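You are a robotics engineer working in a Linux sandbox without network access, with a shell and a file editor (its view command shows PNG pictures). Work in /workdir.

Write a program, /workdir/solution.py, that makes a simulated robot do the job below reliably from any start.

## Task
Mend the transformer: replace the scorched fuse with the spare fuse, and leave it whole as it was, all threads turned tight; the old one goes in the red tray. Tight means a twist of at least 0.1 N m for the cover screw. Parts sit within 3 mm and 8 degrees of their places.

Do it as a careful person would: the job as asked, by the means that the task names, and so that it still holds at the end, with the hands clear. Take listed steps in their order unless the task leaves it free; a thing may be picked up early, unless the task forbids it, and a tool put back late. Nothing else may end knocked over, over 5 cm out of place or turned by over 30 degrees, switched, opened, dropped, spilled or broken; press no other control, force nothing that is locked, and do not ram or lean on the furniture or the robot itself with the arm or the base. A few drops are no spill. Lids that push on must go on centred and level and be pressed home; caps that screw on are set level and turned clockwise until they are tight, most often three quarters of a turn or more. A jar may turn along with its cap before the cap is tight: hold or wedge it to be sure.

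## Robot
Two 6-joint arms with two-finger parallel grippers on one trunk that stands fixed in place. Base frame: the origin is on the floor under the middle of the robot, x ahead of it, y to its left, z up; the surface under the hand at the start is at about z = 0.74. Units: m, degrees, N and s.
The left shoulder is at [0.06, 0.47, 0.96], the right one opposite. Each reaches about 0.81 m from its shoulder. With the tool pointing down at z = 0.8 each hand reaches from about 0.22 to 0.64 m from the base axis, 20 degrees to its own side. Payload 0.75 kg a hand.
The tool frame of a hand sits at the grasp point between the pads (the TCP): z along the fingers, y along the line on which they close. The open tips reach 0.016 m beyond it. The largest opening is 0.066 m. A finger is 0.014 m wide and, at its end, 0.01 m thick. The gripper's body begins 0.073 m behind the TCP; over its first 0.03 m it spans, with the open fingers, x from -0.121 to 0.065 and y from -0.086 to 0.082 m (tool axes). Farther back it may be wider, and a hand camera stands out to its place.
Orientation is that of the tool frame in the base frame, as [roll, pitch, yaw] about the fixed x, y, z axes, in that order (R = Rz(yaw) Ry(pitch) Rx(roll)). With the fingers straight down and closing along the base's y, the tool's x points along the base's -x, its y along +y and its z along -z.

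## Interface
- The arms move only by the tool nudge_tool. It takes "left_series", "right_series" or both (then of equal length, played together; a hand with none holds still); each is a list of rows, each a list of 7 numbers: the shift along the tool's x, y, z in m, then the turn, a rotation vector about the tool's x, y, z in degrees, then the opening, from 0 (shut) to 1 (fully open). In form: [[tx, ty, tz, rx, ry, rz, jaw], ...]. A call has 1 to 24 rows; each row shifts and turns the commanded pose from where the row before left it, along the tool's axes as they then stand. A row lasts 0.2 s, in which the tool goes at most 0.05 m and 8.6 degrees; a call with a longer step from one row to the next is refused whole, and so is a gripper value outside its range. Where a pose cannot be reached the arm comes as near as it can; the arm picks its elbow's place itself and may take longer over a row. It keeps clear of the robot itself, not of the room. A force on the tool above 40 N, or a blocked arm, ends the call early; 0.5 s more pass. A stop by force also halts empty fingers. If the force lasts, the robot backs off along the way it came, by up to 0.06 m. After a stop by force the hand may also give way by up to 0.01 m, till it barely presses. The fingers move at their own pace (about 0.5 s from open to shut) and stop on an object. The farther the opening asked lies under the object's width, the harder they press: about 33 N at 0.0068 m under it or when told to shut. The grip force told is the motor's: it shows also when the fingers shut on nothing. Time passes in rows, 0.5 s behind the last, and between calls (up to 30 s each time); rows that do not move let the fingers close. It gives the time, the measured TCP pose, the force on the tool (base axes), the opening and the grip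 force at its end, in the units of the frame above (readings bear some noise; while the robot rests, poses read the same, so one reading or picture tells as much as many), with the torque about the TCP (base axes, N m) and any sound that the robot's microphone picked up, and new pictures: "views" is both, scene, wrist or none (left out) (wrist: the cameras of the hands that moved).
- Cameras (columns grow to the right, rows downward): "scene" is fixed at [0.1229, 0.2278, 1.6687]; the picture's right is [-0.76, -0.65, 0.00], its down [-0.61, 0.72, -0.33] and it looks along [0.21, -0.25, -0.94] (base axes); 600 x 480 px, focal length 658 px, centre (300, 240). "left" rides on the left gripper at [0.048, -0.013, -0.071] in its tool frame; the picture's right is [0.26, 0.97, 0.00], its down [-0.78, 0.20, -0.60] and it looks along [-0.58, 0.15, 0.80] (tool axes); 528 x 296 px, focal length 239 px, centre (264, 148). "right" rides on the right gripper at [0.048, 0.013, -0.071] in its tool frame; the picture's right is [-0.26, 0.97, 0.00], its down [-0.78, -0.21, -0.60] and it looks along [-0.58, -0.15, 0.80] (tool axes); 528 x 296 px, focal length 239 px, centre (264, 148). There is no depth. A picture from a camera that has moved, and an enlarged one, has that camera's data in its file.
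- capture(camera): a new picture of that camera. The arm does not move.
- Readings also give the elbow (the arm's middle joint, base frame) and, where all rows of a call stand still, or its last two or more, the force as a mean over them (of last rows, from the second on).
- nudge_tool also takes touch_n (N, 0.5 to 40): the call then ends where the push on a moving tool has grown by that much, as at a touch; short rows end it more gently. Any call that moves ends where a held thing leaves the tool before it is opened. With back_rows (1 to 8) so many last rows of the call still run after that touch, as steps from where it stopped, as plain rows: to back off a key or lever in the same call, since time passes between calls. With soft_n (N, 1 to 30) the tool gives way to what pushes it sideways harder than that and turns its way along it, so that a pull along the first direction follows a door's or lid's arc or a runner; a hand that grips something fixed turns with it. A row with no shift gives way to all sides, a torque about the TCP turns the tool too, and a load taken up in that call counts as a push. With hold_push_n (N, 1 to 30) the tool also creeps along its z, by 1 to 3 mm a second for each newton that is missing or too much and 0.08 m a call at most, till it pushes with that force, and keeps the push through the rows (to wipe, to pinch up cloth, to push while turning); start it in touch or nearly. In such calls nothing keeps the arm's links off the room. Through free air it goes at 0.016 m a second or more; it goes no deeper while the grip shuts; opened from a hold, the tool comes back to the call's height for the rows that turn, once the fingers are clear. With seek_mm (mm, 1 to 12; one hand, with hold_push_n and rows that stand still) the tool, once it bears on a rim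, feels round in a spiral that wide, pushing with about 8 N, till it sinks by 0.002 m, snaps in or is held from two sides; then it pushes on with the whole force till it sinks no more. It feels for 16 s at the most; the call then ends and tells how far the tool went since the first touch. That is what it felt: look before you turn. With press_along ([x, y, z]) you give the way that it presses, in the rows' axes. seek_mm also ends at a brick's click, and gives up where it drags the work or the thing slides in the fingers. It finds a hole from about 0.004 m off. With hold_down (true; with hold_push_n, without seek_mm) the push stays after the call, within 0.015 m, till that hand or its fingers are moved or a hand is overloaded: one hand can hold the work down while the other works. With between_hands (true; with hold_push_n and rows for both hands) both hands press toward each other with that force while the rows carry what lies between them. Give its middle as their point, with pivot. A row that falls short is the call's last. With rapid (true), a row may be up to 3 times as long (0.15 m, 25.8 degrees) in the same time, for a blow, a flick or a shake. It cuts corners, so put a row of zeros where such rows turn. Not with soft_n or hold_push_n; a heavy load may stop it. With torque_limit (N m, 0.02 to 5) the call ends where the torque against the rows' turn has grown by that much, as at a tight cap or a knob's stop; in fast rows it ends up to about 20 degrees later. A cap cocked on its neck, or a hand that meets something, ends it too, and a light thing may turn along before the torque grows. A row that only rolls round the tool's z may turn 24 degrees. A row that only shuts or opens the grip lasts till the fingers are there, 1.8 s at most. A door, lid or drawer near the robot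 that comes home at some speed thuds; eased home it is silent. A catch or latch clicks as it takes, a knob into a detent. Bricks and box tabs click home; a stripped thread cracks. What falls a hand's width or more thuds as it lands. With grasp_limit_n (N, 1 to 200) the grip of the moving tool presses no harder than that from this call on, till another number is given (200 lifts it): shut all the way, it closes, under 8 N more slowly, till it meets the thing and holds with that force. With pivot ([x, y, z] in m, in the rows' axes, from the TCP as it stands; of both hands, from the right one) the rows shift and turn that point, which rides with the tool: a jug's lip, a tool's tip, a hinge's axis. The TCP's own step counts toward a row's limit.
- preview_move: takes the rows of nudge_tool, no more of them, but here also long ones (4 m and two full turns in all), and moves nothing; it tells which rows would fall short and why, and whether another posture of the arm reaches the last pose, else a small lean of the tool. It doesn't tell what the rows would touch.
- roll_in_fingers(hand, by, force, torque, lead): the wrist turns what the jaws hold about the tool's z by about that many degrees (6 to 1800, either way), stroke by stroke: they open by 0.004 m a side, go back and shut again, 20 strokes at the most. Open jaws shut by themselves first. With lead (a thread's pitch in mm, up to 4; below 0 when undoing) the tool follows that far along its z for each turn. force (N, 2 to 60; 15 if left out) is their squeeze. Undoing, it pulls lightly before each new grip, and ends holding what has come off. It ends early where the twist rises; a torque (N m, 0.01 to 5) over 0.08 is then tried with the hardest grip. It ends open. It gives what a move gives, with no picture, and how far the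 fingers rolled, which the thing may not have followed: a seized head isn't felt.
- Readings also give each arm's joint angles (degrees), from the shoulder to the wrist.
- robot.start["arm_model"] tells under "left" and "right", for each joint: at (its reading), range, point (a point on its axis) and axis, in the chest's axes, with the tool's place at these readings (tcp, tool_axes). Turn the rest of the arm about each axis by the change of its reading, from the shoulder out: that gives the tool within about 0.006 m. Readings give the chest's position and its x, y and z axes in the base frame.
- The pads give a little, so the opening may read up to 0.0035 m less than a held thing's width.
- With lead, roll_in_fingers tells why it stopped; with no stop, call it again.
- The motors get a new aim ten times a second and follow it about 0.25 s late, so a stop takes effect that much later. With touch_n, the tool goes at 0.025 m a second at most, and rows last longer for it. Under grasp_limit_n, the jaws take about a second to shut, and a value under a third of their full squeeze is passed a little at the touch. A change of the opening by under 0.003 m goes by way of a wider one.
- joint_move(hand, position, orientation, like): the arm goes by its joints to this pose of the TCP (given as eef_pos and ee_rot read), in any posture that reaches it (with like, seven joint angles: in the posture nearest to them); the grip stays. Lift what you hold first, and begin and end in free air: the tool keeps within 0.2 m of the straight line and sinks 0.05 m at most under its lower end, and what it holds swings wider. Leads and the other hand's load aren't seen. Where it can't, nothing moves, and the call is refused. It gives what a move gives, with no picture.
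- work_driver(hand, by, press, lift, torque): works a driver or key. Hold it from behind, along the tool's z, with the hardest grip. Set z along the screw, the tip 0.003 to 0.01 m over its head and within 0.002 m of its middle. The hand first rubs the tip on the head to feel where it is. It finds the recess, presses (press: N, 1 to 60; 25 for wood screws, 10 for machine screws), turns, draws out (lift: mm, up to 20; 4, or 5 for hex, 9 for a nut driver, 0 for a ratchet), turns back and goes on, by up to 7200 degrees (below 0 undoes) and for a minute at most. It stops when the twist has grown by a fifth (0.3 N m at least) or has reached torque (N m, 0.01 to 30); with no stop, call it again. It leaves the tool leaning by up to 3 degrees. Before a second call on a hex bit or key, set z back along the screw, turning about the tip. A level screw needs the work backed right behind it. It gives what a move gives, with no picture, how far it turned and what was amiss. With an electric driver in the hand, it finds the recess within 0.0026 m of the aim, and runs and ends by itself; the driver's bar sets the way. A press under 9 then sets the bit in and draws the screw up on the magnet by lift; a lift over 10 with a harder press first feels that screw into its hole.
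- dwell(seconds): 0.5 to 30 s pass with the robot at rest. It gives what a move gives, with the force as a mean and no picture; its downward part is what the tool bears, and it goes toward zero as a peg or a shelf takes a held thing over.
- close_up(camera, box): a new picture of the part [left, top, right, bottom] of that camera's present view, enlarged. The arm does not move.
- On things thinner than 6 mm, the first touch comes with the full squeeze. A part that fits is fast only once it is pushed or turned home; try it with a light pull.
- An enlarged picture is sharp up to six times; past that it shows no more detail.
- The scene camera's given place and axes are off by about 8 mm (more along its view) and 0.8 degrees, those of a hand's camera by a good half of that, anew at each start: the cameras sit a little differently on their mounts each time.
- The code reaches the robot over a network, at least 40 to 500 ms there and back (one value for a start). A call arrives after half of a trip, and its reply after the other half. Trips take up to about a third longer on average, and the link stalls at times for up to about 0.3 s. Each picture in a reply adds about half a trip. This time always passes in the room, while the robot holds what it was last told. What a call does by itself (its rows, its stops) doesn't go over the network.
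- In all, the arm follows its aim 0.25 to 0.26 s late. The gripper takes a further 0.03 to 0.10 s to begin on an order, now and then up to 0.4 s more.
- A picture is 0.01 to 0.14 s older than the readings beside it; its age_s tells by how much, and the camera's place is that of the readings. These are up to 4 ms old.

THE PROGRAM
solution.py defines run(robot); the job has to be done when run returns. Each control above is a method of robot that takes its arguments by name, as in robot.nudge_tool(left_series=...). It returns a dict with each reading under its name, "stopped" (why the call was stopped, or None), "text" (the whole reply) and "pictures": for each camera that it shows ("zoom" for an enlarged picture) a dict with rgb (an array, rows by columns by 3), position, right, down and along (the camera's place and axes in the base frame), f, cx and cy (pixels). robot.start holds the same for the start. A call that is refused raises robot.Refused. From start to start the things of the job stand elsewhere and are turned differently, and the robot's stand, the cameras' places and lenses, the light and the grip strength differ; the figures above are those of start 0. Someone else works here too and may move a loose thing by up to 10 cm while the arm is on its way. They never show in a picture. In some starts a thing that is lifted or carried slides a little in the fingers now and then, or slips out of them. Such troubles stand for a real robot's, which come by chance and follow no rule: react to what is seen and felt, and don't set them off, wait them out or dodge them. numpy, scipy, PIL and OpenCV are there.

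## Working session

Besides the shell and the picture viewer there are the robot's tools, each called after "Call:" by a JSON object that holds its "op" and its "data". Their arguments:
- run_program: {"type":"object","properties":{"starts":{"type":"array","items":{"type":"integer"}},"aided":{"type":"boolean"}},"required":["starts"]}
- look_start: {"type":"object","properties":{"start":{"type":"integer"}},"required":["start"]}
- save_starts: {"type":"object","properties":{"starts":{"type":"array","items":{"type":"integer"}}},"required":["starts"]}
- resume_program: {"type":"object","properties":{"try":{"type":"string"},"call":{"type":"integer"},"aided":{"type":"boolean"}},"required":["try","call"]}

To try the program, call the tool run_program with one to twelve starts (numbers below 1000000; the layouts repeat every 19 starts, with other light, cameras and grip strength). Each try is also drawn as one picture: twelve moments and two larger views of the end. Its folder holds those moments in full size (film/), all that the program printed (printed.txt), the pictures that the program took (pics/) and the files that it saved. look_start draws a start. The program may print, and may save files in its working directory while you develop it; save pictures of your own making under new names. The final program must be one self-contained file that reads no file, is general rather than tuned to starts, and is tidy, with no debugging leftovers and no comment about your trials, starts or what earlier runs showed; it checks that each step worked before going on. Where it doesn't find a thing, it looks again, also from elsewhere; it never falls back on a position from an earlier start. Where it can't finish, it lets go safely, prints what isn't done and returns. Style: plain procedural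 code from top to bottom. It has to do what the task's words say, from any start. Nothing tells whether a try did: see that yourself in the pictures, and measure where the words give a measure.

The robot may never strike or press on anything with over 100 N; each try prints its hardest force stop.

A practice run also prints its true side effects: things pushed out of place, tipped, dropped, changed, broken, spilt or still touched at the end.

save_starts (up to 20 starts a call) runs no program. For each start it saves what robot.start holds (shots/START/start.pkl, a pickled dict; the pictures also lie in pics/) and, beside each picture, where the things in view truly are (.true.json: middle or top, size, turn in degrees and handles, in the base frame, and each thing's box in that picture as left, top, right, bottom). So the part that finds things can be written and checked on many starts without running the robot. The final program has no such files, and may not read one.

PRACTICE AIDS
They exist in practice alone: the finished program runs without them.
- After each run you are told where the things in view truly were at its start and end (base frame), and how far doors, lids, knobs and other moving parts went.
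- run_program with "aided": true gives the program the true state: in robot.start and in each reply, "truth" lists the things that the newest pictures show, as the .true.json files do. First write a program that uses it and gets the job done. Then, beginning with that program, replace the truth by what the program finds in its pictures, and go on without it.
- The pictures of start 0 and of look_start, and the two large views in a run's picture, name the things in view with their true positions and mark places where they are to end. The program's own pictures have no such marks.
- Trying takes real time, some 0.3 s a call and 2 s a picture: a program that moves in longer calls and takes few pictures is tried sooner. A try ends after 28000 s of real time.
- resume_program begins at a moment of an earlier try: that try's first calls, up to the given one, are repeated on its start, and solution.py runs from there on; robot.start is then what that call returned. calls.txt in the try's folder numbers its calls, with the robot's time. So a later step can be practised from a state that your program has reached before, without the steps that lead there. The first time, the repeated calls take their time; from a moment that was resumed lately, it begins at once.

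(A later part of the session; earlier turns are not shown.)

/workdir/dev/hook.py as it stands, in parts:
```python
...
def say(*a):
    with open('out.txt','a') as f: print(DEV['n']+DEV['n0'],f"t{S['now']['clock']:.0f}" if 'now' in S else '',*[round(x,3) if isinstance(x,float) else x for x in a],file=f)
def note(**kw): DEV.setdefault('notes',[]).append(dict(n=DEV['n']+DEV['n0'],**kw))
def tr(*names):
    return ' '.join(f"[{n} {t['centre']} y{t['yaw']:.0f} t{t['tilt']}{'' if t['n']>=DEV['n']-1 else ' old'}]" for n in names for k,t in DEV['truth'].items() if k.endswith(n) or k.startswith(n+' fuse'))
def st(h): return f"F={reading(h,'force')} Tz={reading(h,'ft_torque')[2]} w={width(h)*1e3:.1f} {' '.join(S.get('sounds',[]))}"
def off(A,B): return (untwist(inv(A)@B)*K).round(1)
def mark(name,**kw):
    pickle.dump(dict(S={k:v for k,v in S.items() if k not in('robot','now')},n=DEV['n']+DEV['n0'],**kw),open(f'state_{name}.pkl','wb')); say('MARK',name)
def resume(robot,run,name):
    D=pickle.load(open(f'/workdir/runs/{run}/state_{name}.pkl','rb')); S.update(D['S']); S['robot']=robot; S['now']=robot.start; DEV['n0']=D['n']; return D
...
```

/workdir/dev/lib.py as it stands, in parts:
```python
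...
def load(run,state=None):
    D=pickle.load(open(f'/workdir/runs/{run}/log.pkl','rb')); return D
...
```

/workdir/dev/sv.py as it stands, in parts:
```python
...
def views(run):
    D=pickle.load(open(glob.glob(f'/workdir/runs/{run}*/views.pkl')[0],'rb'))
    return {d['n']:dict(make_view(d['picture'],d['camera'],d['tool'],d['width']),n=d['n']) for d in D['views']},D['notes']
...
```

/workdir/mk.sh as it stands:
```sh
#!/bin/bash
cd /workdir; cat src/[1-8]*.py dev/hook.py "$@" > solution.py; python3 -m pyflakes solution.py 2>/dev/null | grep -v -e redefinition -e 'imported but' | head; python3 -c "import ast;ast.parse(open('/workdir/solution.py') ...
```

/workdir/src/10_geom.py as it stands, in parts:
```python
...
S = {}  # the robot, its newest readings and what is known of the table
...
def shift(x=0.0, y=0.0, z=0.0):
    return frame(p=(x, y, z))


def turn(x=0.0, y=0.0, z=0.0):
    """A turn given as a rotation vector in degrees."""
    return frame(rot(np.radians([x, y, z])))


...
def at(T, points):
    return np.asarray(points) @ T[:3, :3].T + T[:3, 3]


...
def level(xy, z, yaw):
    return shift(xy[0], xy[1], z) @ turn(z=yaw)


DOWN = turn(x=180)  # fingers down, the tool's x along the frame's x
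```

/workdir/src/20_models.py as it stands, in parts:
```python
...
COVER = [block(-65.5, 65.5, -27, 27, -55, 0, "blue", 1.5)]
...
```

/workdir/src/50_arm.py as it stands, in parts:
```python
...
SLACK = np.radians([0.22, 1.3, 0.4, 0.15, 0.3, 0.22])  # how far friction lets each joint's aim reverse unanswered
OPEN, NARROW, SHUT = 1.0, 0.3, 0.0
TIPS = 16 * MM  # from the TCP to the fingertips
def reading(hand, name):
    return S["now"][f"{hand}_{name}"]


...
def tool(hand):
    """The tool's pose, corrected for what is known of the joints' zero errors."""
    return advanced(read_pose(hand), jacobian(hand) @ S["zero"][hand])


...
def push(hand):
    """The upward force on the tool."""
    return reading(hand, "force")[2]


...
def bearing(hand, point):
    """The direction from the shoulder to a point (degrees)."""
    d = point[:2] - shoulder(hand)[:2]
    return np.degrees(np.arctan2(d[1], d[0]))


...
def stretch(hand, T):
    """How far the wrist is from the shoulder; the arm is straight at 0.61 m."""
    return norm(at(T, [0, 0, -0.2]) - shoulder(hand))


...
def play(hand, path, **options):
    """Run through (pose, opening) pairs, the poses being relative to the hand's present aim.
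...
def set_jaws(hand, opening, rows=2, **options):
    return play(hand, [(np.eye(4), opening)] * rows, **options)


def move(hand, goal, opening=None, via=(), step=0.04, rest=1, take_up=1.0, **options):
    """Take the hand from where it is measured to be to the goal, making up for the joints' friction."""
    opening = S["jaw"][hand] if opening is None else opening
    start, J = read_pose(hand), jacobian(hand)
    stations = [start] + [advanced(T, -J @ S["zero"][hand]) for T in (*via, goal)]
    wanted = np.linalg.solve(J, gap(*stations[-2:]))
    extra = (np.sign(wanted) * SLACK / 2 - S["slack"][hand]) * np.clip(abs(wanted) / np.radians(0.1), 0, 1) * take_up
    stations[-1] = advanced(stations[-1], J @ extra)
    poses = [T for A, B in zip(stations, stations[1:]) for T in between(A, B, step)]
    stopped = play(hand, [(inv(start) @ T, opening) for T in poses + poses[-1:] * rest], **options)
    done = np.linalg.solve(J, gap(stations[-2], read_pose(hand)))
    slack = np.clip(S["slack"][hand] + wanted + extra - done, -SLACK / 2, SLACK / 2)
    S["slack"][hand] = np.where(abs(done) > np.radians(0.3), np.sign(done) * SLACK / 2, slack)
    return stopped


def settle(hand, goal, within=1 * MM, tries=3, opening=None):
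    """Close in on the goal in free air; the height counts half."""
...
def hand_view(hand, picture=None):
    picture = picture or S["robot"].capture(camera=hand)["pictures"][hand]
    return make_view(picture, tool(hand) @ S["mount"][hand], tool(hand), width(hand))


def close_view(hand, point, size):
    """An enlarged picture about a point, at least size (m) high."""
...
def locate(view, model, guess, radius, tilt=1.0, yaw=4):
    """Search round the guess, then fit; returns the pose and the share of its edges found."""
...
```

```bash
cd /workdir && cat dev/f5.py dev/f6.py; echo ------; cat dev/e7.py
```

```text
def tail(): return ' | '.join(l for l in S['now']['text'].split('\n') if not l.startswith(('left','right','chest','clock')))[:300]
def grasp_pose(h,F,depth):
    c=[level(F[:2,3],F[2,3]+depth,heading(F)+a)@DOWN for a in (0,180)]
    return min(c,key=lambda T:abs(wrist_roll(h,T)))
@spied
def run(robot):
    D=resume(robot,'018_start4','relay'); h='right'; S['zero']={h:np.zeros(6) for h in HANDS}; I=np.eye(4)
    X=S['base']; G=grasp_pose(h,X@SEAT,0.011); move(h,shift(z=0.05)@G,via=[shift(z=0.15)@G],opening=OPEN)
    X,q=locate(hand_view(h),BASE,X,0.015,3); X=straighten(h,X); say(np.degrees(S['zero'][h]))
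    X,q=locate(hand_view(h),BASE,X,0.003,1)
    F=level((0.276,0.05),0.745,-83); G=grasp_pose(h,F,0.011)
    move(h,shift(z=0.03)@G,via=[shift(z=0.09)@G],opening=0.45)
    F,q=locate(hand_view(h),FUSE,F,0.02,0.1,8); G=grasp_pose(h,F,0.0115)
    settle(h,shift(z=0.01)@G); F,q=locate(hand_view(h),FUSE,F,0.004,0.1)
    for k in range(3):
        G=grasp_pose(h,F,0.0115); move(h,G,step=0.012,take_up=1 if k==0 else 0.6); say(off(G,tool(h)),st(h))
        F,q=locate(close_view(h,F[:3,3],0.05),FUSE,F,0.002,0.1); H=inv(tool(h))@F; say('H',H[:3,3]*1e3)
        if abs(H[0,3])<0.0015 and H[2,3]<0.013: break
    H=shift(H[0,3],0,H[2,3]); set_jaws(h,SHUT); say(st(h)); close_view(h,at(tool(h)@H,[0,0,0]),0.05)
    move(h,shift(z=0.08)@tool(h)); close_view(h,at(tool(h)@H,[0,0,0]),0.05); say(st(h),tr('spare'))
    flip=0 if (tool(h)[:3,0]@X[:3,0])>0 else 180
    def pose(x,z,pitch): return X@SEAT@turn(z=flip)@DOWN@shift(x,0,-z)@turn(y=pitch)@inv(H)
    move(h,pose(0,0.06,0)); S['base']=X; mark('over',H=H)
    def where(): return off(X@SEAT@turn(z=flip)@DOWN,tool(h)@H)
    def rep(t): say(t,where(),st(h),tr('spare','base'),tail())
    s=1 if H[0,3]>0 else -1
    settle(h,pose(0.003*s,0.035,8*s)); X,q=locate(hand_view(h),BASE,X,0.004,0.5)
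    settle(h,pose(0.003*s,0.011,8*s)); X,q=locate(hand_view(h),BASE,X,0.002,0.5); rep('above')
    close_view(h,at(tool(h)@H,[0,0,0]),0.05)
    play(h,[(I,SHUT)]*10,hold_push_n=8,views='wrist'); hand_view(h,S['now']['pictures'][h]); rep('touch')
    play(h,[(I,SHUT)]*3+[(shift(-0.001*k*s),SHUT) for k in range(1,15)],hold_push_n=2,views='wrist'); hand_view(h,S['now']['pictures'][h]); rep('slide')
    play(h,[(H@turn(y=-2*k*s)@inv(H),SHUT) for k in range(1,5)]+[(H@turn(y=-8*s)@inv(H),SHUT)]*5,hold_push_n=8,views='wrist'); hand_view(h,S['now']['pictures'][h]); rep('level')
    play(h,[(I,SHUT)]*8,hold_push_n=20,views='wrist'); hand_view(h,S['now']['pictures'][h]); rep('push')
    mark('pressed')
    play(h,[(I,SHUT)]*8,hold_push_n=1); rep('ease')
    set_jaws(h,NARROW); rep('open'); move(h,shift(z=0.04)@tool(h),opening=NARROW); set_jaws(h,OPEN); X,q=locate(hand_view(h),BASE,X,0.01,0.5); close_view(h,at(X@SEAT,[0,0,0]),0.05); say(tr('spare','base'))
    S['base']=X; mark('inserted')
def tail(): return ' | '.join(l for l in S['now']['text'].split('\n') if not l.startswith(('left','right','chest','clock')))[:300]
def arc(a,j,T=np.eye(4)):
    n=int(np.ceil(abs(a)/22)); return [(T@turn(z=a*k/n),j) for k in range(1,n+1)]
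@spied
def run(robot):
    D=resume(robot,'022_start4','inserted'); h='right'; I=np.eye(4); X=S['base']
    settle(h,X@shift(0.02,0,0.03)@DOWN,opening=OPEN,tries=1); X,q=locate(hand_view(h),BASE,X,0.003,0.5)
    C=level((0.435,-0.115),0.795,-118); move(h,C@shift(z=0.05)@DOWN,via=[X@shift(z=0.06)@DOWN])
    C,q=locate(hand_view(h),COVER+[screw_head()],C,0.02,0.5)
    G=shift(z=-0.003)@DOWN
    settle(h,C@shift(z=0.025)@DOWN); move(h,C@G,step=0.015); C,q=locate(hand_view(h),COVER+[screw_head()],C,0.003,0.5); say(off(C@G,tool(h)))
    set_jaws(h,SHUT); say(st(h)); C,q=locate(hand_view(h),COVER+[screw_head()],C,0.003,0.5); H=inv(tool(h))@C; say('H',off(inv(G),H))
    move(h,shift(z=0.08)@tool(h),step=0.02); C,q=locate(hand_view(h),COVER+[screw_head()],tool(h)@H,0.002,0.5); H2=inv(tool(h))@C; say('H',off(inv(G),H2),st(h))
    def rep(t): say(t,off(X,tool(h)@H),st(h),tr('cover','screw','base'),tail())
    settle(h,X@shift(z=0.07)@inv(H)); rep('over')
    move(h,X@shift(z=0.04)@inv(H),step=0.015,views='wrist'); rep('down')
    settle(h,X@shift(z=0.018)@inv(H),within=0.0007); hand_view(h); rep('down')
    play(h,[(shift(z=0.004*k),SHUT) for k in range(1,4)]+[(shift(z=0.012),SHUT)]*10,hold_push_n=5,views='wrist'); hand_view(h,S['now']['pictures'][h]); rep('seat')
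    play(h,[(I,SHUT)]*5,hold_push_n=2); set_jaws(h,OPEN); rep('open')
    move(h,X@shift(z=0.04)@DOWN); X,q=locate(hand_view(h),COVER,X,0.004,0.5); close_view(h,at(X,[0,0,0.004]),0.03); rep('look')
    S['base']=X; mark('covered')
    y0=180+bearing(h,X[:3,3])+120
    for i in range(12):
        G=lambda z: level(X[:2,3],X[2,3]+TIPS+z,y0)@DOWN
        if i==0: move(h,G(0.02),opening=NARROW)
        settle(h,G(0.011),opening=NARROW,tries=2); move(h,G(0.002),step=0.01); say(i,'at',off(G(0),tool(h)),st(h))
        set_jaws(h,SHUT,1); play(h,[(I,SHUT)]*2+arc(240,SHUT),hold_push_n=5,views='wrist'); say('  turned',(tool(h)[:3,3]-G(0)[:3,3])*1e3,st(h),tr('screw','base'),tail())
        play(h,[(shift(z=-0.0005*push(h)),SHUT),(shift(z=-0.0005*push(h)),NARROW)]+[(shift(z=-0.022),NARROW)]*2+arc(-240,NARROW,shift(z=-0.022)),rapid=True,views='wrist'); S['slack'][h][1]=-SLACK[1]/2
        X,q=locate(hand_view(h,S['now']['pictures'][h]),COVER,X,0.003,0.5); close_view(h,at(X,[0,0,0.004]),0.03); say('  back',(tool(h)[:3,3]-G(0)[:3,3])*1e3,tr('screw'))
        S['base']=X
        if i in (6,7): mark(f'in{i}')
------
def run(robot):
    init(robot); h='right'
    S['cam']={h:calibrate(robot.start['pictures'][h],robot.start,h)[0] for h in('left','right')}
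    c=truth('blue transformer cover'); C=np.array(c['centre'][:2]+[0.8]); yaw=c['yaw']
    p,R=pose('left'); cmd_to('left',[0.3,0.3,1.05],R)
    az=np.degrees(np.arctan2(C[1]+0.47,C[0]-0.06)); y0=180+az-120
    cmd_to(h,[C[0],C[1],1.05],down(y0))
    X=frame(rz(yaw),C); J=0.3
    def G(z): return frame(down(y0-yaw),[0,0,z])@frame(p=-PAD)
    move(h,X@G(0.07),jaw=J,rest=2)
    X,cov,q,n=fit([look(h)],COVER+SCREW,X,[0.02]*3+[0.06]*3,(40,30,20,12,8,5,3,2,2))
    for z in (0.035,0.024):
        settle(h,X@G(z),tol=0.001,tries=2,kappa=0.7,rest=2)
        X,cov,q,n=fit([look(h)],COVER+SCREW,X,[0.003]*3+[0.01]*3)
    rise=0
    for i in range(18):
        g=G(0.0165)
        for k in range(3):
            move(h,X@g,rest=1,kappa=0.8 if k==0 else 0.5); e=untwist(inv(g)@inv(X)@tool(h))*K
            say(i,'at',e[:3],S['r'][h+'_force'])
            if abs(e[0])<2.5 and abs(e[1])<2.5 and e[2]>-2.3: break
        D=frame(p=[0,0,np.clip((6.5-S['r'][h+'_force'][2])*0.001,0.0,0.01)])
        r=play(h,[(I4,0)]+[(D,0)]+arc(-240,0,T=D),rapid=True,views='wrist' if i>11 else 'none'); rise+=0.00066
        say('  turned',untwist(inv(X)@tool(h)@frame(p=PAD))[:3]*1e3,r[h+'_gripper_width'],r[h+'_force'],r[h+'_ft_torque'][2],tail(r),tr('cover screw'))
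        if i>=4: mark(f's{i}',X=X,rise=rise)
        if r['stopped']: break
        U=frame(p=[0,0,-0.009-0.0009*r[h+'_force'][2]]); U0=frame(p=[0,0,-0.0009*r[h+'_force'][2]])
        r=play(h,[(U0,0)]*2+[(U,J)]*3+arc(240,J,T=U),rapid=True,views='wrist'); S['play'][h][1]=-BAND[1]/2
        v=make_view(r['pictures'][h],r,h,S['cam'][h])
        X2,cov,q,n=fit([v],COVER+[dict(SCREW[0],V=SCREW[0]['V']+[0,0,rise])],X,[0.003]*3+[0.01]*3,(16,10,6,4,2.5,2))
        say('  back',round(q,2),untwist(inv(X)@X2)[:3]*1e3,untwist(inv(g)@inv(X2)@tool(h))[:3]*1e3,tail(r)[:60],tr('cover screw'))
        X=X2
        if r['stopped'] or q<0.4: break
    save()
```

```bash
cd /workdir && cat dev/f1.py; echo -----; cat dev/e9.py; echo -----; cat dev/e10.py; echo ----; cat dev/sv.py; cat runs/023_start4/out.txt | tail -40
```

```text
def old_resume(robot,run,name,n0):
    D=pickle.load(open(f'/workdir/runs/{run}/state_{name}.pkl','rb')); O=D['S']; DEV['n0']=n0
    S.update(robot=robot,now=robot.start,model=D['start']['arm_model'],jaw=O['jaw'],slack={h:np.zeros(6) for h in HANDS},mount=O['cam'],sounds=[],
             lens={h:{k:D['start']['pictures'][h][k] for k in('f','cx','cy')} for h in HANDS})
    S['mount']={h:calibrate([D['start']['pictures'][h]],h,0.066)[0] for h in HANDS}; S['mount']['left']=O['cam']['left']
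    return D
def grasp_pose(h,F,depth):
    c=[level(F[:2,3],F[2,3]+depth,heading(F)+a)@DOWN for a in (0,180)]
    return min(c,key=lambda T:abs(wrist_roll(h,T)))
def held(h,depth):
    v=hand_view(h); T=tool(h); X=T@shift(0,0,depth)
    X,sc=search(v,FUSE,X,0.006); X,q=fit([v],FUSE,X,[0.004,0.001,0.004,0.1,8,1]); note(model='FUSE',X=X)
    say('held',q,off(T,X),st(h),tr('spare')); return inv(T)@X
@spied
def run(robot):
    D=old_resume(robot,'014_start4','binned',91); S['base']=D['X']
    h='right'; move(h,level((0.33,-0.2),1.02,200)@DOWN)
    h='left'; F=level((0.277,0.166),0.764,-92); G=grasp_pose(h,F,0.011)
    move(h,shift(z=0.10)@G,via=[shift(z=0.22)@G]); v=hand_view(h)
    sc,F=max(sightings(v,'rest'),key=lambda s:s[0]); say('rest',sc,F[:3,3]*1e3,heading(F)); note(model='BOARD+FUSE',X=F)
    G=grasp_pose(h,F,0.011); settle(h,shift(z=0.03)@G,opening=NARROW+0.1,tries=2); v=hand_view(h)
    F,sc=search(v,BOARD+FUSE,F,0.01); F,q=fit([v],BOARD+FUSE,F,[0.005]*3+[2,2,3]); say('rest',q,F[:3,3]*1e3,heading(F),lean(F)); note(model='BOARD+FUSE',X=F)
    G=grasp_pose(h,F,0.011); settle(h,shift(z=0.02)@G); move(h,G,step=0.012); say(off(G,tool(h)),st(h))
    set_jaws(h,SHUT); move(h,shift(z=0.06)@tool(h)); H=held(h,0.011)
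    P=level((0.28,0.05),TABLE+0.005,-90); G=grasp_pose(h,P,H[2,3]); G[2,3]+=F[2,3]-0.764
    move(h,shift(z=0.05)@G); move(h,shift(z=0.008)@G); say(off(G,tool(h)),st(h))
    for dz in (0.003,0.0,-0.003):
        move(h,shift(z=dz)@G,views='wrist'); say(off(G,tool(h)),st(h),tr('spare'))
    set_jaws(h,NARROW,3,views='wrist'); say(st(h),tr('spare'))
    move(h,shift(z=0.05)@G,views='wrist'); say(st(h),tr('spare'))
    S['now']=robot.dwell(seconds=10); hand_view(h); say(tr('spare'))
    move(h,level((0.25,0.33),1.0,170)@DOWN,via=[shift(z=0.2)@G])
    mark('relay')
    h='right'; G=grasp_pose(h,P,0.011)
    move(h,shift(z=0.08)@G,via=[shift(z=0.17)@G],opening=OPEN); v=hand_view(h)
    F,sc=search(v,FUSE,P,0.03,range(-20,21,5)); F,q=fit([v],FUSE,F,[0.01,0.01,0.005,0.1,1,5]); say('fuse',sc,q,F[:3,3]*1e3,heading(F),tr('spare')); note(model='FUSE',X=F)
    G=grasp_pose(h,F,0.011); settle(h,shift(z=0.02)@G,opening=NARROW+0.1); v=hand_view(h)
    F,sc=search(v,FUSE,F,0.008); F,q=fit([v],FUSE,F,[0.01,0.01,0.005,0.1,1,5]); say('fuse',sc,q,F[:3,3]*1e3,heading(F),tr('spare')); note(model='FUSE',X=F)
    G=grasp_pose(h,F,0.011); settle(h,shift(z=0.015)@G); move(h,G,step=0.012); say(off(G,tool(h)),st(h))
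    set_jaws(h,SHUT); move(h,shift(z=0.10)@tool(h)); H=held(h,0.011)
    X=S['base']; G=grasp_pose(h,X@SEAT,0.011); move(h,shift(z=0.07)@G); v=hand_view(h)
    X,sc=search(v,BASE,X,0.015); X,q=fit([v],BASE,X,[0.005]*3+[2,2,3]); say('base',sc,q,off(S['base'],X)); note(model='BASE',X=X)
    S['base']=X; mark('over',H=H)
-----
def zoom_at(h,P,half):
    T=inv(tool(h)@S['cam'][h]); u=pix(dict(f=239.3,cx=264,cy=148),at(T,P)); w=half; hh=half*296/528
    x=np.clip(u[0],w,528-w); y=np.clip(u[1],hh,296-hh)
    return look(h,[x-w,y-hh,x+w,y+hh])
def run(robot):
    D=resume(robot,'012_start4','aside',56); X=D['X']; h='right'; J=0.3
    def G(z,x=0.037): return frame(down(0),[x,0,z])@frame(p=-PAD)
    move(h,X@G(0.04),jaw=J,rest=2)
    for dx in (0.010,0.008,0.006,0.002,0.004):
        g=G(-0.015,0.037+dx)
        settle(h,X@G(0.0,0.037+dx),tol=0.001,tries=3,kappa=0.7,rest=1)
        move(h,X@g,rest=2)
        r=play(h,[(I4,0)]*2,views='wrist'); say(dx,untwist(inv(X)@tool(h))[:3]*1e3,r[h+'_gripper_width'],r[h+'_force'],tr('scorched'))
        if dx!=0.004: play(h,[(I4,J)]*2)
    T=tool(h)
    for dz in (0.005,0.012,0.04):
        move(h,frame(p=[0,0,dz])@T,step=0.005,rest=1,views='wrist'); r=S['r']; say(short(h),tail(r),tr('scorched','base'))
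    mark('pulled',X=X)
    move(h,frame(p=[0,0,0.09])@T)
    c=truth('red tray'); P=np.array([0.44,0.10,0.80]); az=np.arctan2(P[1]+0.47,P[0]-0.06)
    R=ex(np.radians(-30)*np.array([-np.sin(az),np.cos(az),0]))@down(np.degrees(az)+180)
    move(h,frame(R,P+[0,0,0.05]),rest=1,views='wrist'); say(short(h))
    move(h,frame(R,P+[0,0,-0.027]),rest=2,step=0.015,views='wrist'); say(short(h),tr('scorched'))
    r=play(h,[(I4,0.4)]*2+[(frame(p=[0,0,-0.04]),0.4),(frame(p=[0,0,-0.08]),1)],views='wrist'); say(short(h),tail(r),tr('scorched'))
    move(h,X@G(0.08),jaw=1,rest=1)
    mark('binned',X=X)
    F=at(X,[0.037,0,-0.028])
    for a,tilt,x,y,z in ((0,0,0.037,0,0.025),(0,0,0.0,0,0.03),(90,0,0.037,0,0.025),(-90,0,0.037,0,0.025),(90,25,0.037,0.0,0.02),(90,0,0.037,-0.04,0.025),(0,20,0.045,0,0.02)):
        move(h,X@frame(down(a)@ex([0,np.radians(-tilt),0]),[x,y,z]),rest=3); look(h); zoom_at(h,F,66); zoom_at(h,at(X,[0,0,-0.003]),44)
        say(short(h),tr('base'))
    save()
-----
def zoom_at(h,P,half):
    T=inv(tool(h)@S['cam'][h]); u=pix(dict(f=239.3,cx=264,cy=148),at(T,P)); w=half; hh=half*296/528
    x=np.clip(u[0],w,528-w); y=np.clip(u[1],hh,296-hh)
    return look(h,[x-w,y-hh,x+w,y+hh],tag=h)
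def both(TL,TR,**kw):
    rows={}
    n=max(len(line(*S['cmd'][h],T[:3,3],T[:3,:3],1,0.045,8)) for h,T in (('left',TL),('right',TR)))
    for h,T in (('left',TL),('right',TR)):
        rows[h+'_series']=[[float(x) for x in r] for r in line(*S['cmd'][h],T[:3,3],T[:3,:3],1,0.045,8,n)]+[[0,0,0,0,0,0,1]]; S['cmd'][h]=(T[:3,3],T[:3,:3])
    return keep(S['robot'].nudge_tool(**rows,**kw),'both')
def run(robot):
    init(robot)
    S['cam']={h:mount(h) for h in('left','right')}
    up=lambda h: frame(pose(h)[1],np.r_[pose(h)[0][:2],max(1.06,pose(h)[0][2])])
    both(up('left'),up('right'))
    R=ex([0,np.radians(22),0])@down(180)
    both(frame(R,[0.3,0.06,1.08]),frame(R,[0.3,-0.33,1.08]),views='wrist')
    both(frame(R,[0.3,0.24,1.08]),frame(R,[0.3,-0.15,1.08]),views='both')
    T={}
    for l in [dict(reply=robot.start)]+LOG:
        for t in l['reply'].get('truth',[]):
            if 'centre' in t: T[t['name']]=t
    pickle.dump(T,open('truth.pkl','wb'))
    c=T['blue transformer cover']; C=np.array(c['centre'][:2]+[0.8]); az=np.degrees(np.arctan2(C[1]+0.47,C[0]-0.06))
    both(frame(down(180),[0.25,0.35,1.05]),frame(down(180+az),[C[0],C[1],1.0]),views='wrist')
    for sgn in (1,-1):
        r=robot.preview_move(right_series=[[0,0,0.183,0,0,0,1]]+[[0,0,0,0,0,sgn*15,1]]*11); say('preview',sgn,r['text'][:400].replace('\n',' | '))
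    move('right',frame(down(180+az),C+[0,0,0.09]),rest=1,views='wrist',tag='cover')
    move('right',frame(down(180+az),C+[0,0,0.22]))
    move('right',frame(down(180),[0.3,-0.35,1.05]))
    f=T['spare fuse']; F=np.array(f['centre']); h='left' if np.hypot(F[0]-0.06,F[1]-0.47)<0.59 else 'right'
    y=f['yaw']+(180 if h=='left' else 0)
    move(h,frame(down(180),[F[0],F[1],1.02])); move(h,frame(down(y),[F[0],F[1],0.95]))
    move(h,frame(down(y),F+[0,0,0.10]),rest=1,views='wrist',tag='rest')
    move(h,frame(down(y),F+[0,0,0.04]),rest=2,views='wrist',tag='rest'); zoom_at(h,F,100)
    save()
----
"sv.py run cols scale [n ...] : draw noted fits on the views"
exec(open('/workdir/dev/off.py').read())
def views(run):
    D=pickle.load(open(glob.glob(f'/workdir/runs/{run}*/views.pkl')[0],'rb'))
    return {d['n']:dict(make_view(d['picture'],d['camera'],d['tool'],d['width']),n=d['n']) for d in D['views']},D['notes']
if __name__=='__main__':
    V,N=views(sys.argv[1]); s=float(sys.argv[3]); want=[int(a) for a in sys.argv[4:]] or list(V); ims=[]
    for n in want:
        v=V[n]; im=cv2.resize(v['rgb'],None,fx=s,fy=s,interpolation=cv2.INTER_CUBIC)
        for t in N:
            if t['n']==n and 'model' in t: draw(v,t['X'],eval(t['model']) if isinstance(t['model'],str) else t['model'],s,im)
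        ims.append(label(im,n))
    show(ims,int(sys.argv[2])); print(list(V))
197 t312 locate 0.88 [-0.4 -0.  -0.3  0.  -0.  -0.1]
198 t312   back [ 1.36 -4.54 10.63] [screw [0.335, -0.067, 0.8] y114 t0]
201 t316 3 at [-0.2 -0.1 -3.2  0.2  0.1  0.2] F=[-2.8, -4.2, 2.3] Tz=-0.02 w=19.8 
203 t321   turned [-0.53  0.51  2.38] F=[-2.3, -4.0, 7.9] Tz=0.09 w=9.7  [screw [0.335, -0.067, 0.799] y-126 t0] [base [0.328, -0.079, 0.768] y-119 t0] 
204 t324 locate 0.869 [-0.  -0.   0.3  0.   0.  -0. ]
205 t324   back [-2.43 -2.93  8.99] [screw [0.335, -0.067, 0.799] y-126 t0]
207 t327 4 at [ 0.9 -0.6 -4.9  0.1  0.3 -0.3] F=[-2.2, -3.5, 2.1] Tz=-0.02 w=19.8 
209 t331   turned [-0.84  1.87  4.01] F=[-0.4, -1.8, 11.8] Tz=-0.04 w=9.3  [screw [0.335, -0.067, 0.799] y-1 t0] [base [0.328, -0.079, 0.768] y-119 t0] 
210 t335 locate 0.873 [-0.  -0.1 -0.1 -0.  -0.   0.2]
211 t335   back [-1.69 -1.78  8.76] [screw [0.335, -0.067, 0.799] y-1 t0]
214 t339 5 at [ 0.9  0.9 -5.1  0.5  0.3  0.1] F=[0.1, 0.9, 2.9] Tz=0.03 w=20.4 
216 t343   turned [-1.    0.56  4.23] F=[0.3, 0.0, 11.0] Tz=0.03 w=9.1  [screw [0.335, -0.067, 0.798] y121 t0] [base [0.328, -0.08, 0.768] y-119 t0] 
217 t347 locate 0.881 [0.4 0.3 0.  0.1 0.  0. ]
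218 t347   back [-2.89 -6.13  8.15] [screw [0.335, -0.067, 0.798] y121 t0]
220 t350 6 at [ 0.7 -2.1 -5.   0.2 -0.1  0.1] F=[-2.7, -1.3, 3.0] Tz=0.08 w=20.2 
222 t354   turned [-0.93  2.75  3.18] F=[-3.2, -4.6, 7.8] Tz=0.02 w=9.2  [screw [0.335, -0.066, 0.797] y-130 t0] [base [0.328, -0.078, 0.768] y-119 t0] 
223 t358 locate 0.86 [-1.  -0.4 -0.  -0.1  0.  -0.3]
224 t358   back [-2.33 -2.54 10.28] [screw [0.335, -0.066, 0.797] y-130 t0]
224 t358 MARK in6
227 t361 7 at [ 1.3 -1.9 -5.5  0.5  0.3 -0. ] F=[1.1, 1.4, 3.6] Tz=0.04 w=20.2 
229 t366   turned [ 5.89 -1.35  5.57] F=[1.6, -0.4, 11.5] Tz=0.01 w=0.0  [screw [0.335, -0.066, 0.797] y142 t0] [base [0.328, -0.078, 0.768] y-119 t0] 
230 t369 locate 0.87 [-0.2 -0.1 -0.2 -0.   0.  -0.1]
231 t369   back [ 0.36 -4.66 10.26] [screw [0.335, -0.066, 0.797] y142 t0]
231 t369 MARK in7
233 t372 8 at [ 1.4 -2.5 -5.5  0.5  0.4 -0.4] F=[0.6, 0.2, 4.0] Tz=0.05 w=20.1 
235 t376   turned [1.81 1.28 5.11] F=[-0.9, -2.8, 7.6] Tz=-0.02 w=0.1  [screw [0.335, -0.065, 0.797] y-18 t0] [base [0.328, -0.078, 0.768] y-119 t0] 
236 t380 locate 0.866 [-0.5  0.3  0.   0.   0.  -0.1]
237 t380   back [-1.67 -2.71  9.11] [screw [0.335, -0.065, 0.797] y-15 t0]
240 t384 9 at [-0.2 -0.9 -5.1  0.4  0.1  0.2] F=[1.0, 0.7, 2.7] Tz=0.01 w=19.7 
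242 t388   turned [ 3.53 -0.62  4.7 ] F=[-0.7, -2.3, 7.2] Tz=-0.04 w=0.1  [screw [0.335, -0.065, 0.796] y-171 t0] [base [0.328, -0.078, 0.768] y-119 t0] 
243 t392 locate 0.872 [ 0.2 -0.1  0.2 -0.1 -0.   0.1]
244 t392   back [-0.67 -5.12 10.01] [screw [0.335, -0.065, 0.796] y-174 t0]
247 t396 10 at [-0.  -0.7 -5.5  0.3  0.  -0.1] F=[-0.5, 0.2, 2.8] Tz=0.06 w=19.9 
249 t400   turned [4.83 0.73 4.27] F=[1.5, 0.3, 8.5] Tz=0.03 w=0.0  [screw [0.335, -0.065, 0.796] y96 t0] [base [0.328, -0.078, 0.768] y-119 t0] 
250 t404 locate 0.875 [-0.3 -0.1  0.2  0.1 -0.  -0.1]
251 t404   back [-1.78 -4.46  8.18] [screw [0.335, -0.065, 0.796] y96 t0]
254 t407 11 at [ 1.6 -4.1 -6.7  1.1  0.5 -0.1] F=[0.6, 1.8, 3.6] Tz=0.04 w=20.2 
256 t412   turned [ 8.46 -2.89  4.06] F=[-4.9, -10.1, 6.0] Tz=-0.04 w=0.2  [screw [0.335, -0.065, 0.796] y91 t0] [base [0.328, -0.078, 0.768] y-119 t0] 
257 t415 locate 0.867 [-0.   0.4 -0.3  0.1 -0.1  0.2]
258 t415   back [-2.65 -0.79 12.27] [screw [0.335, -0.065, 0.796] y91 t0]
```

```bash
cd /workdir && grep -l roll_in dev/*.py; grep -h roll_in dev/*.py | cut -c1-220; grep -h -i "rolled" runs/*/out.txt runs/*/printed.txt 2>/dev/null | cut -c1-330 | head -12; echo; head -30 runs/011_start4/out.txt | cut -c1-260; ls runs/023_start4 | head -20
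```

```text
dev/e4.py
dev/util.py
    r=keep(S['robot'].roll_in_fingers(hand=h,**kw),'roll'); say('roll',kw,short(h),tail(r)); S['jaw'][h]=r[h+'_gripper_width']/0.066 if r[h+'_grasp_force']<3 else 0
    r=keep(S['robot'].roll_in_fingers(hand=h,**kw),'roll'); say('roll',kw,short(h),tail(r)); S['jaw'][h]=r[h+'_gripper_width']/0.066 if r[h+'_grasp_force']<3 else 0
23 roll {'by': -360, 'lead': -1, 'force': 35} t=56.7 p=[0.3375, -0.0576, 0.8218] r=[-178.0, 1.3, -4.3] F=[-3.5, -6.4, 2.1] T=[-0.13, 0.03, 0.03] w=0.0 g=21.8 stop=the grip shut on nothing fingers rolled: -115.0 | strokes: 3 | stopped: the grip shut on nothing
25 roll {'by': -1080, 'lead': -1, 'force': 20} t=58.9 p=[0.3377, -0.0574, 0.8217] r=[-178.0, 1.3, -4.3] F=[-3.3, -4.3, 2.6] T=[-0.13, 0.02, 0.02] w=0.0 g=21.6 stop=the jaws are shut, and hold nothing fingers rolled: 0.0 | strokes: 0 | stopped: the jaws are shut, and hold nothing

10 0 at [ 0.94  2.09 -4.9 ] [2.2, 0.9, 3.1]
11 0 at [ 0.83  0.49 -0.79] [-0.7, -1.3, 5.6]
12   turned [-0.48  0.96 17.44] 0.0098 [3.2, 4.0, 10.7] -0.07   [cover screw [0.34, -0.062, 0.797] y116.0 t0 [0.789, 0.805]]
13   back 0.93 [-0.48 -0.04  0.33] [-2.27 -2.72 -6.64]   [cover screw [0.34, -0.062, 0.797] y117.0 t0 [0.789, 0.805]]
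14 1 at [-0.35  0.42 -1.94] [1.8, 1.2, 3.6]
15   turned [ 0.38  0.23 18.42] 0.0092 [1.3, 1.2, 12.8] -0.02   [cover screw [0.34, -0.062, 0.797] y-6.0 t0 [0.789, 0.805]]
16   back 0.96 [ 0.17  0.24 -0.26] [-1.53 -2.99 -6.84]   [cover screw [0.34, -0.062, 0.797] y-5.0 t0 [0.789, 0.805]]
17 2 at [-0.32  2.69 -4.85] [1.3, 1.7, 3.7]
18 2 at [ 0.02 -0.07 -1.05] [0.5, 0.0, 2.8]
19   turned [-0.11  0.19 17.3 ] 0.0097 [1.1, 0.9, 14.5] -0.01   [cover screw [0.34, -0.062, 0.798] y-126.0 t0 [0.79, 0.806]]
20   back 0.88 [ 0.27 -0.54 -0.7 ] [-1.04 -3.25 -5.93]   [cover screw [0.34, -0.062, 0.798] y-127.0 t0 [0.79, 0.806]]
21 3 at [-0.22 -0.92 -2.17] [2.7, 2.2, 1.8]
22   turned [ 0.46  0.09 17.78] 0.0097 [0.0, 1.5, 11.7] 0.0   [cover screw [0.339, -0.063, 0.799] y104.0 t0 [0.791, 0.807]]
23   back 0.86 [ 0.18 -0.65  1.4 ] [-2.29 -1.29 -4.33]   [cover screw [0.339, -0.063, 0.799] y98.0 t0 [0.791, 0.807]]
24 4 at [-1.04  0.05 -0.55] [4.9, 5.5, 1.3]
25   turned [ 0.54  1.39 17.13] 0.0096 [2.3, 2.1, 8.9] -0.04   [cover screw [0.339, -0.063, 0.799] y-24.0 t0 [0.791, 0.807]]
25 MARK s4 call 25
26   back 0.94 [ 0.54  0.39 -0.91] [-1.07 -2.64 -5.46]   [cover screw [0.339, -0.063, 0.799] y-25.0 t0 [0.791, 0.807]]
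27 5 at [ 0.18  0.62 -3.39] [2.5, 2.2, 3.1]
28 5 at [-1.11  0.74 -0.85] [-5.4, -7.4, 2.5]
29   turned [-0.04  0.32 17.21] 0.0095 [0.0, -1.6, 15.3] -0.07   [cover screw [0.34, -0.063, 0.8] y-146.0 t0 [0.792, 0.808]]
29 MARK s5 call 29
30   back 0.89 [-0.51 -0.45  0.66] [-2.46 -1.5  -5.75]   [cover screw [0.34, -0.063, 0.8] y-146.0 t0 [0.792, 0.808]]
31 6 at [ 1.06  0.02 -2.26] [0.9, 2.6, 2.0]
32   turned [-0.49  3.1  18.61] 0.0093 [2.3, 1.5, 13.0] -0.03   [cover screw [0.34, -0.063, 0.801] y95.0 t0 [0.793, 0.809]]
32 MARK s6 call 32
33   back 0.86 [-0.4   0.23  0.33] [-1.88 -2.46 -8.43]   [cover screw [0.34, -0.063, 0.801] y95.0 t0 [0.793, 0.809]]
34 7 at [ 0.44  1.43 -3.79] [1.2, 1.6, 3.7]
35 7 at [ 0.36 -0.04 -0.09] [0.8, 1.9, 4.3]
36   turned [-0.06  2.48 16.77] 0.0094 [-0.2, -2.4, 9.1] -0.07   [cover screw [0.34, -0.063, 0.801] y-25.0 t0 [0.793, 0.809]]
calls.txt
film
film.png
out.txt
pics
printed.txt
solution.py
state_covered.pkl
state_in6.pkl
state_in7.pkl
views.pkl
```

View /workdir/start0/pics/000_scene.png

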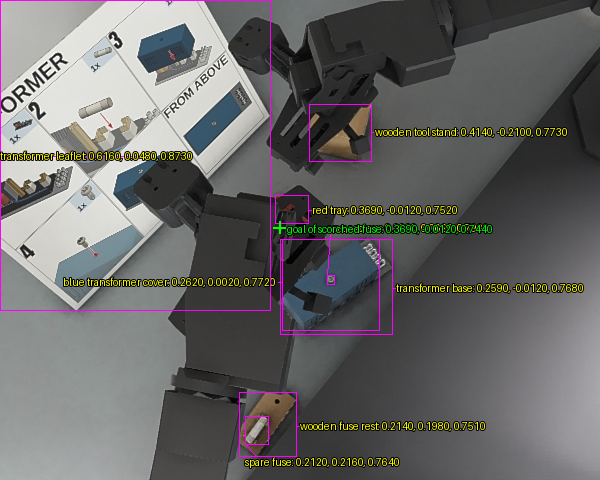

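```bash
cd /workdir && python3 - <<'E'
s=open('src/50_arm.py').read()
s=s.replace('''    slack = np.clip(S["slack"][hand] + wanted''','''    note(move=np.degrees([S["slack"][hand], wanted, extra, done]), hand=hand, stretch=stretch(hand, start), F=reading(hand, "force"))  #D
    slack = np.clip(S["slack"][hand] + wanted''')
open('src/50_arm.py','w').write(s)
E
cat > dev/f7.py <<'E'
def tail(): return ' | '.join(l for l in S['now']['text'].split('\n') if not l.startswith(('left','right','chest','clock')))[:300]
def arc(a,j,T=np.eye(4),step=22):
    n=int(np.ceil(abs(a)/step)); return [(T@turn(z=a*k/n),j) for k in range(1,n+1)]
@spied
def run(robot):
    D=resume(robot,'023_start4','in6'); h='right'; I=np.eye(4); X=S['base']
    y0=180+bearing(h,X[:3,3])+120
    for i in range(7,13):
        G=lambda z: level(X[:2,3],X[2,3]+TIPS+z,y0)@DOWN
        settle(h,G(0.011),opening=NARROW,tries=2); move(h,G(0.001),step=0.01); say(i,'at',off(G(0),tool(h)),st(h))
        play(h,[(I,NARROW)]*5,hold_push_n=4);  say(i,'touch',off(G(0),tool(h)),st(h))
        set_jaws(h,SHUT,1); say('  grip',st(h)); j0=reading(h,'joint angles')[6]
        play(h,arc(240,SHUT,step=12),hold_push_n=8,torque_limit=0.15); say('  turned',reading(h,'joint angles')[6]-j0,(tool(h)[:3,3]-G(0)[:3,3])*1e3,st(h),tr('screw','base'),tail())
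        if S['now']['stopped']:
            S['base']=X; mark(f'stop{i}')
        play(h,[(shift(z=-0.0005*push(h)),SHUT),(shift(z=-0.0005*push(h)),NARROW)]+[(shift(z=-0.022),NARROW)]*2+arc(j0-reading(h,'joint angles')[6],NARROW,shift(z=-0.022)),rapid=True,views='wrist'); S['slack'][h][1]=-SLACK[1]/2
        X,q=locate(hand_view(h,S['now']['pictures'][h]),COVER,X,0.003,0.5); close_view(h,at(X,[0,0,0.004]),0.03); say('  back',(tool(h)[:3,3]-G(0)[:3,3])*1e3,tr('screw','base'))
        S['base']=X
E
./mk.sh dev/f7.py
```

```text
(no output)
```

Call:
{"op": "resume_program", "data": {"try": "023_start4", "call": 224, "aided": true}}

```text
start 4: the program ran to its end; ended at 414 s after 48 calls; force stops 2, the hardest at 40 N; side effects: none; picture: runs/024_start4/film.png
truly, at the start (base frame, m): transformer base middle [0.333, -0.075, 0.768], turned -119.0 degrees; blue transformer cover middle [0.34, -0.063, 0.772], turned -119.0 degrees; spare fuse middle [0.277, 0.166, 0.764], turned -92.0 degrees; cover screw middle [0.34, -0.063, 0.796], turned -119.0 degrees; red tray top [0.44, 0.13, 0.744], turned -90.0 degrees; wooden fuse rest middle [0.277, 0.148, 0.751], turned -92.0 degrees; orange screwdriver middle [0.452, -0.318, 0.85], turned -123.0 degrees; red tray middle [0.44, 0.13, 0.752], turned -90.0 degrees; wooden tool stand middle [0.455, -0.314, 0.773], turned -117.0 degrees
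truly, at the end (base frame, m): transformer base middle [0.326, -0.073, 0.768], turned -122.0 degrees; blue transformer cover middle [0.334, -0.061, 0.772], turned -122.0 degrees; cover screw middle [0.334, -0.061, 0.798], turned -33.0 degrees; scorched fuse middle [0.43, 0.08, 0.749], turned -128.0 degrees; red tray top [0.427, 0.107, 0.744], turned -97.0 degrees; red tray middle [0.427, 0.107, 0.752], turned -97.0 degrees; wooden fuse rest middle [0.278, 0.149, 0.751], turned -92.0 degrees; wooden tool stand middle [0.455, -0.314, 0.773], turned -117.0 degrees; transformer leaflet middle [0.71, -0.021, 0.873], turned -105.0 degrees
```

```bash
cd /workdir && cat runs/024_start4/out.txt | cut -c1-330
```

```text
227 t361 7 at [-1.2  0.6 -2.4 -0.3 -0.1 -0.3] F=[-3.9, -5.1, 2.1] Tz=-0.05 w=20.0 
228 t362 7 touch [-1.4  0.2 -0.5 -0.3 -0.2 -0.3] F=[-6.5, -9.6, 8.8] Tz=0.0 w=19.2 
229 t363   grip F=[-2.3, -4.0, 9.9] Tz=0.05 w=9.6 
230 t364 STOPPED stopped in row 3 (right hand): the torque grew by the amount asked; the commanded pose is now the measured one
230 t364   turned 17.4 [-0.59  0.57  0.73] F=[2.8, 3.3, 5.2] Tz=-0.05 w=9.6  [screw [0.335, -0.066, 0.798] y55 t0] [base [0.328, -0.078, 0.768] y-119 t0] stopped in row 3 (right hand): the torque grew by the amount asked; the commanded pose is now the measured one
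230 t364 MARK stop7
231 t366 locate 0.876 [ 0.8 -0.2  0.1  0.1  0.   0. ]
232 t366   back [-1.42 -2.76 12.06] [screw [0.335, -0.066, 0.798] y55 t0] [base [0.328, -0.079, 0.768] y-119 t0]
235 t370 8 at [-0.9  0.5 -5.1  0.1  0.   0.2] F=[1.2, 2.6, 3.0] Tz=-0.02 w=19.7 
236 t372 8 touch [-0.4 -0.2 -0.1  0.4  0.2  0.2] F=[-1.4, -3.6, 12.0] Tz=-0.03 w=19.3 
237 t373   grip F=[-4.0, -5.7, 8.9] Tz=0.0 w=9.7 
238 t375 STOPPED stopped in row 5 (right hand): the torque grew by the amount asked; the commanded pose is now the measured one
238 t375   turned 42.2 [-0.3   0.59  0.31] F=[-1.6, -2.5, 0.4] Tz=-0.04 w=9.7  [screw [0.335, -0.066, 0.798] y13 t0] [base [0.328, -0.078, 0.768] y-119 t0] stopped in row 5 (right hand): the torque grew by the amount asked; the commanded pose is now the measured one
238 t375 MARK stop8
239 t377 locate 0.866 [-0.6  0.3 -0.1 -0.   0.   0.1]
240 t377   back [-2.48 -2.73 13.39] [screw [0.335, -0.066, 0.798] y14 t0] [base [0.328, -0.078, 0.768] y-119 t0]
243 t381 9 at [ 0.5 -1.4 -3.4  0.3  0.1 -0.1] F=[0.4, 0.6, 3.5] Tz=0.06 w=19.3 
244 t382 9 touch [ 1.1 -2.6 -0.3  0.6  0.3  0. ] F=[1.0, -0.1, 11.1] Tz=0.08 w=19.7 
245 t383 STOPPED stopped in row 1 (right hand): the force on the tool passed its limit at 40 N (the readings are from after the stop); the commanded pose is now the measured one
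245 t383   grip F=[2.8, 2.9, 0.1] Tz=-0.01 w=12.7 
246 t384 STOPPED stopped in row 3 (right hand): the torque grew by the amount asked; the commanded pose is now the measured one
246 t384   turned 14.8 [1.44 1.18 0.63] F=[2.1, 3.4, 2.6] Tz=0.07 w=9.4  [screw [0.334, -0.064, 0.798] y0 t0] [base [0.328, -0.076, 0.768] y-120 t0] stops so far: 1, the hardest at 40 N | stopped in row 3 (right hand): the torque grew by the amount asked; the commanded pose is now the measured one
246 t384 MARK stop9
247 t386 locate 0.876 [-0.6 -1.  -0.  -0.1 -0.  -1.4]
248 t386   back [ 0.33 -3.66 12.46] [screw [0.334, -0.065, 0.798] y0 t0] [base [0.327, -0.077, 0.768] y-120 t0]
251 t390 10 at [ 1.  -1.3 -5.4  0.6  0.2  0. ] F=[1.3, 1.1, 3.8] Tz=-0.02 w=19.4 
252 t391 10 touch [ 1.8 -2.2 -0.2  0.7  0.3  0.1] F=[-0.2, 0.1, 11.0] Tz=0.0 w=20.2 
253 t392   grip F=[-1.0, -1.9, 13.8] Tz=0.03 w=9.7 
254 t393 STOPPED stopped in row 3 (right hand): the torque grew by the amount asked; the commanded pose is now the measured one
254 t393   turned 3.0 [2.23 0.4  0.68] F=[2.3, 4.1, 3.2] Tz=0.06 w=9.6  [screw [0.334, -0.064, 0.798] y1 t0] [base [0.328, -0.076, 0.768] y-120 t0] stops so far: 1, the hardest at 40 N | stopped in row 3 (right hand): the torque grew by the amount asked; the commanded pose is now the measured one
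254 t393 MARK stop10
255 t395 locate 0.878 [ 0.1 -0.7  0.1  0.1 -0.   0. ]
256 t395   back [ 0.3  -3.53 12.87] [screw [0.334, -0.065, 0.798] y2 t0] [base [0.327, -0.077, 0.768] y-120 t0]
259 t399 11 at [ 1.8 -2.8 -3.1  0.7  0.3 -0.1] F=[0.1, 1.5, 4.1] Tz=0.06 w=19.7 
260 t400 11 touch [ 2.2 -3.3 -0.4  0.9  0.3  0. ] F=[0.7, 1.8, 10.9] Tz=-0.01 w=20.0 
261 t401   grip F=[-5.1, -8.1, 9.7] Tz=0.0 w=9.5 
262 t403 STOPPED stopped in row 3 (right hand): the torque grew by the amount asked; the commanded pose is now the measured one
262 t403   turned 20.7 [2.5  0.38 0.57] F=[-1.3, -3.6, 0.1] Tz=-0.01 w=9.4  [screw [0.334, -0.063, 0.798] y-14 t0] [base [0.327, -0.075, 0.768] y-120 t0] stops so far: 1, the hardest at 40 N | stopped in row 3 (right hand): the torque grew by the amount asked; the commanded pose is now the measured one
262 t403 MARK stop11
263 t405 locate 0.877 [-2.3 -0.5  0.1  0.1 -0.  -0.2]
264 t405   back [ 0.04 -5.21 12.09] [screw [0.334, -0.063, 0.798] y-13 t0] [base [0.327, -0.075, 0.768] y-120 t0]
267 t408 12 at [ 1.1 -2.3 -2.3  0.3  0.3 -0.1] F=[-0.7, -1.6, 2.8] Tz=0.04 w=19.8 
268 t410 12 touch [ 1.1 -2.9 -0.2  0.4  0.2 -0.1] F=[-1.8, -4.3, 11.1] Tz=0.0 w=19.6 
269 t411 STOPPED stopped in row 1 (right hand): the force on the tool passed its limit at 40 N (the readings are from after the stop); the commanded pose is now the measured one
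269 t411   grip F=[1.5, 1.6, 3.3] Tz=0.0 w=9.6 
270 t412 STOPPED stopped in row 4 (right hand): the torque grew by the amount asked; the commanded pose is now the measured one
270 t412   turned 22.6 [1.84 1.   0.53] F=[3.4, 6.6, 1.6] Tz=-0.03 w=9.6  [screw [0.334, -0.06, 0.798] y-33 t0] [base [0.327, -0.072, 0.768] y-122 t0] stops so far: 2, the hardest at 40 N | stopped in row 4 (right hand): the torque grew by the amount asked; the commanded pose is now the measured one
270 t412 MARK stop12
271 t414 locate 0.87 [-1.3 -0.8 -0.1 -0.1 -0.1 -1.8]
272 t414   back [ 0.43 -4.7  12.74] [screw [0.334, -0.061, 0.798] y-33 t0] [base [0.326, -0.073, 0.768] y-122 t0]
```

```bash
cd /workdir && cat > dev/mv.py <<'E'
import pickle,sys,glob,numpy as np
np.set_printoptions(precision=2,suppress=True,linewidth=200)
D=pickle.load(open(glob.glob(f'/workdir/runs/{sys.argv[1]}*/views.pkl')[0],'rb'))
for t in D['notes']:
    if 'move' in t:
        s,w,e,d=t['move']; print(t['n'],'slack',s[:3],'want',w[:3],'extra',e[:3],'done',d[:3],'cmd-done',(w+e-d)[:3],t['F'])
E
python3 dev/mv.py 024
```

```text
225 slack [ 0.11 -0.65  0.2 ] want [ 0.16 -0.1   0.55] extra [0. 0. 0.] done [-0.01 -0.03  0.1 ] cmd-done [ 0.17 -0.08  0.44] [7.7, 10.1, -3.1]
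226 slack [ 0.11 -0.65  0.2 ] want [ 0.16 -0.09  0.44] extra [0. 0. 0.] done [ 0.28 -0.13  0.76] cmd-done [-0.12  0.04 -0.32] [7.1, 11.0, -3.4]
227 slack [-0.01 -0.61  0.2 ] want [-0.12  0.98  0.13] extra [-0.1   1.26  0.  ] done [-0.    0.83  0.11] cmd-done [-0.22  1.41  0.01] [-3.9, -5.1, 2.1]
233 slack [-0.11 -0.65  0.2 ] want [-0.03 -0.13  0.47] extra [0. 0. 0.] done [-0.02 -0.1   0.  ] cmd-done [-0.01 -0.04  0.47] [6.4, 9.6, -2.9]
234 slack [-0.11 -0.65  0.2 ] want [-0.02 -0.05  0.46] extra [0. 0. 0.] done [ 0.02 -0.02  0.36] cmd-done [-0.05 -0.03  0.1 ] [7.8, 11.2, -3.0]
235 slack [-0.11 -0.65  0.2 ] want [-0.05  0.91  0.54] extra [0.  1.3 0. ] done [0.01 0.29 0.78] cmd-done [-0.05  1.91 -0.24] [1.2, 2.6, 3.0]
241 slack [-0.11 -0.65  0.2 ] want [ 0.    0.47 -0.34] extra [ 0.01  0.91 -0.28] done [ 0.   -0.03 -0.34] cmd-done [ 0.01  1.41 -0.28] [-4.7, -7.7, 1.5]
242 slack [-0.1   0.65 -0.2 ] want [-0.01  0.48  0.01] extra [-0.    0.    0.02] done [ 0.02  0.39 -0.21] cmd-done [-0.03  0.1   0.24] [-4.3, -5.2, 2.9]
243 slack [-0.11  0.65  0.04] want [-0.03  1.03  0.67] extra [0.   0.   0.16] done [-0.01  0.86  0.46] cmd-done [-0.02  0.17  0.37] [0.4, 0.6, 3.5]
249 slack [-0.11 -0.65  0.2 ] want [0.24 0.1  0.14] extra [0.15 0.89 0.  ] done [ 0.31 -0.08  0.03] cmd-done [0.09 1.06 0.11] [1.4, 1.9, -0.7]
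250 slack [0.11 0.41 0.2 ] want [-0.08  0.16  0.11] extra [-0.12  0.17  0.  ] done [ 0.01  0.02 -0.03] cmd-done [-0.2   0.3   0.14] [-1.2, -0.2, 1.4]
251 slack [-0.09  0.65  0.2 ] want [-0.08  1.07  0.58] extra [-0.02  0.    0.  ] done [-0.15  0.56  0.57] cmd-done [0.05 0.51 0.01] [1.3, 1.1, 3.8]
257 slack [-0.04 -0.65  0.2 ] want [ 0.18  0.24 -0.02] extra [ 0.11  0.91 -0.07] done [-0.06 -0.09 -0.08] cmd-done [ 0.35  1.24 -0.01] [-4.4, -5.7, 0.4]
258 slack [0.11 0.59 0.19] want [0.23 0.32 0.06] extra [0.   0.04 0.  ] done [ 0.41  0.06 -0.05] cmd-done [-0.18  0.31  0.11] [-4.0, -6.1, 2.8]
259 slack [0.11 0.65 0.2 ] want [-0.18  1.19  0.57] extra [-0.22  0.    0.  ] done [-0.22  1.11  0.27] cmd-done [-0.18  0.08  0.3 ] [0.1, 1.5, 4.1]
265 slack [-0.07 -0.65  0.2 ] want [ 0.32  0.45 -0.59] extra [ 0.18  1.3  -0.4 ] done [ 0.34  0.07 -0.59] cmd-done [ 0.16  1.69 -0.41] [-5.4, -8.4, 2.4]
266 slack [ 0.11  0.65 -0.2 ] want [-0.03  0.38 -0.01] extra [-0.05  0.    0.  ] done [ 0.01  0.37 -0.14] cmd-done [-0.09  0.    0.13] [-5.3, -8.0, 0.9]
267 slack [ 0.02  0.65 -0.07] want [-0.04  0.93  0.59] extra [-0.05  0.    0.27] done [0.01 1.01 0.15] cmd-done [-0.1  -0.08  0.71] [-0.7, -1.6, 2.8]
```

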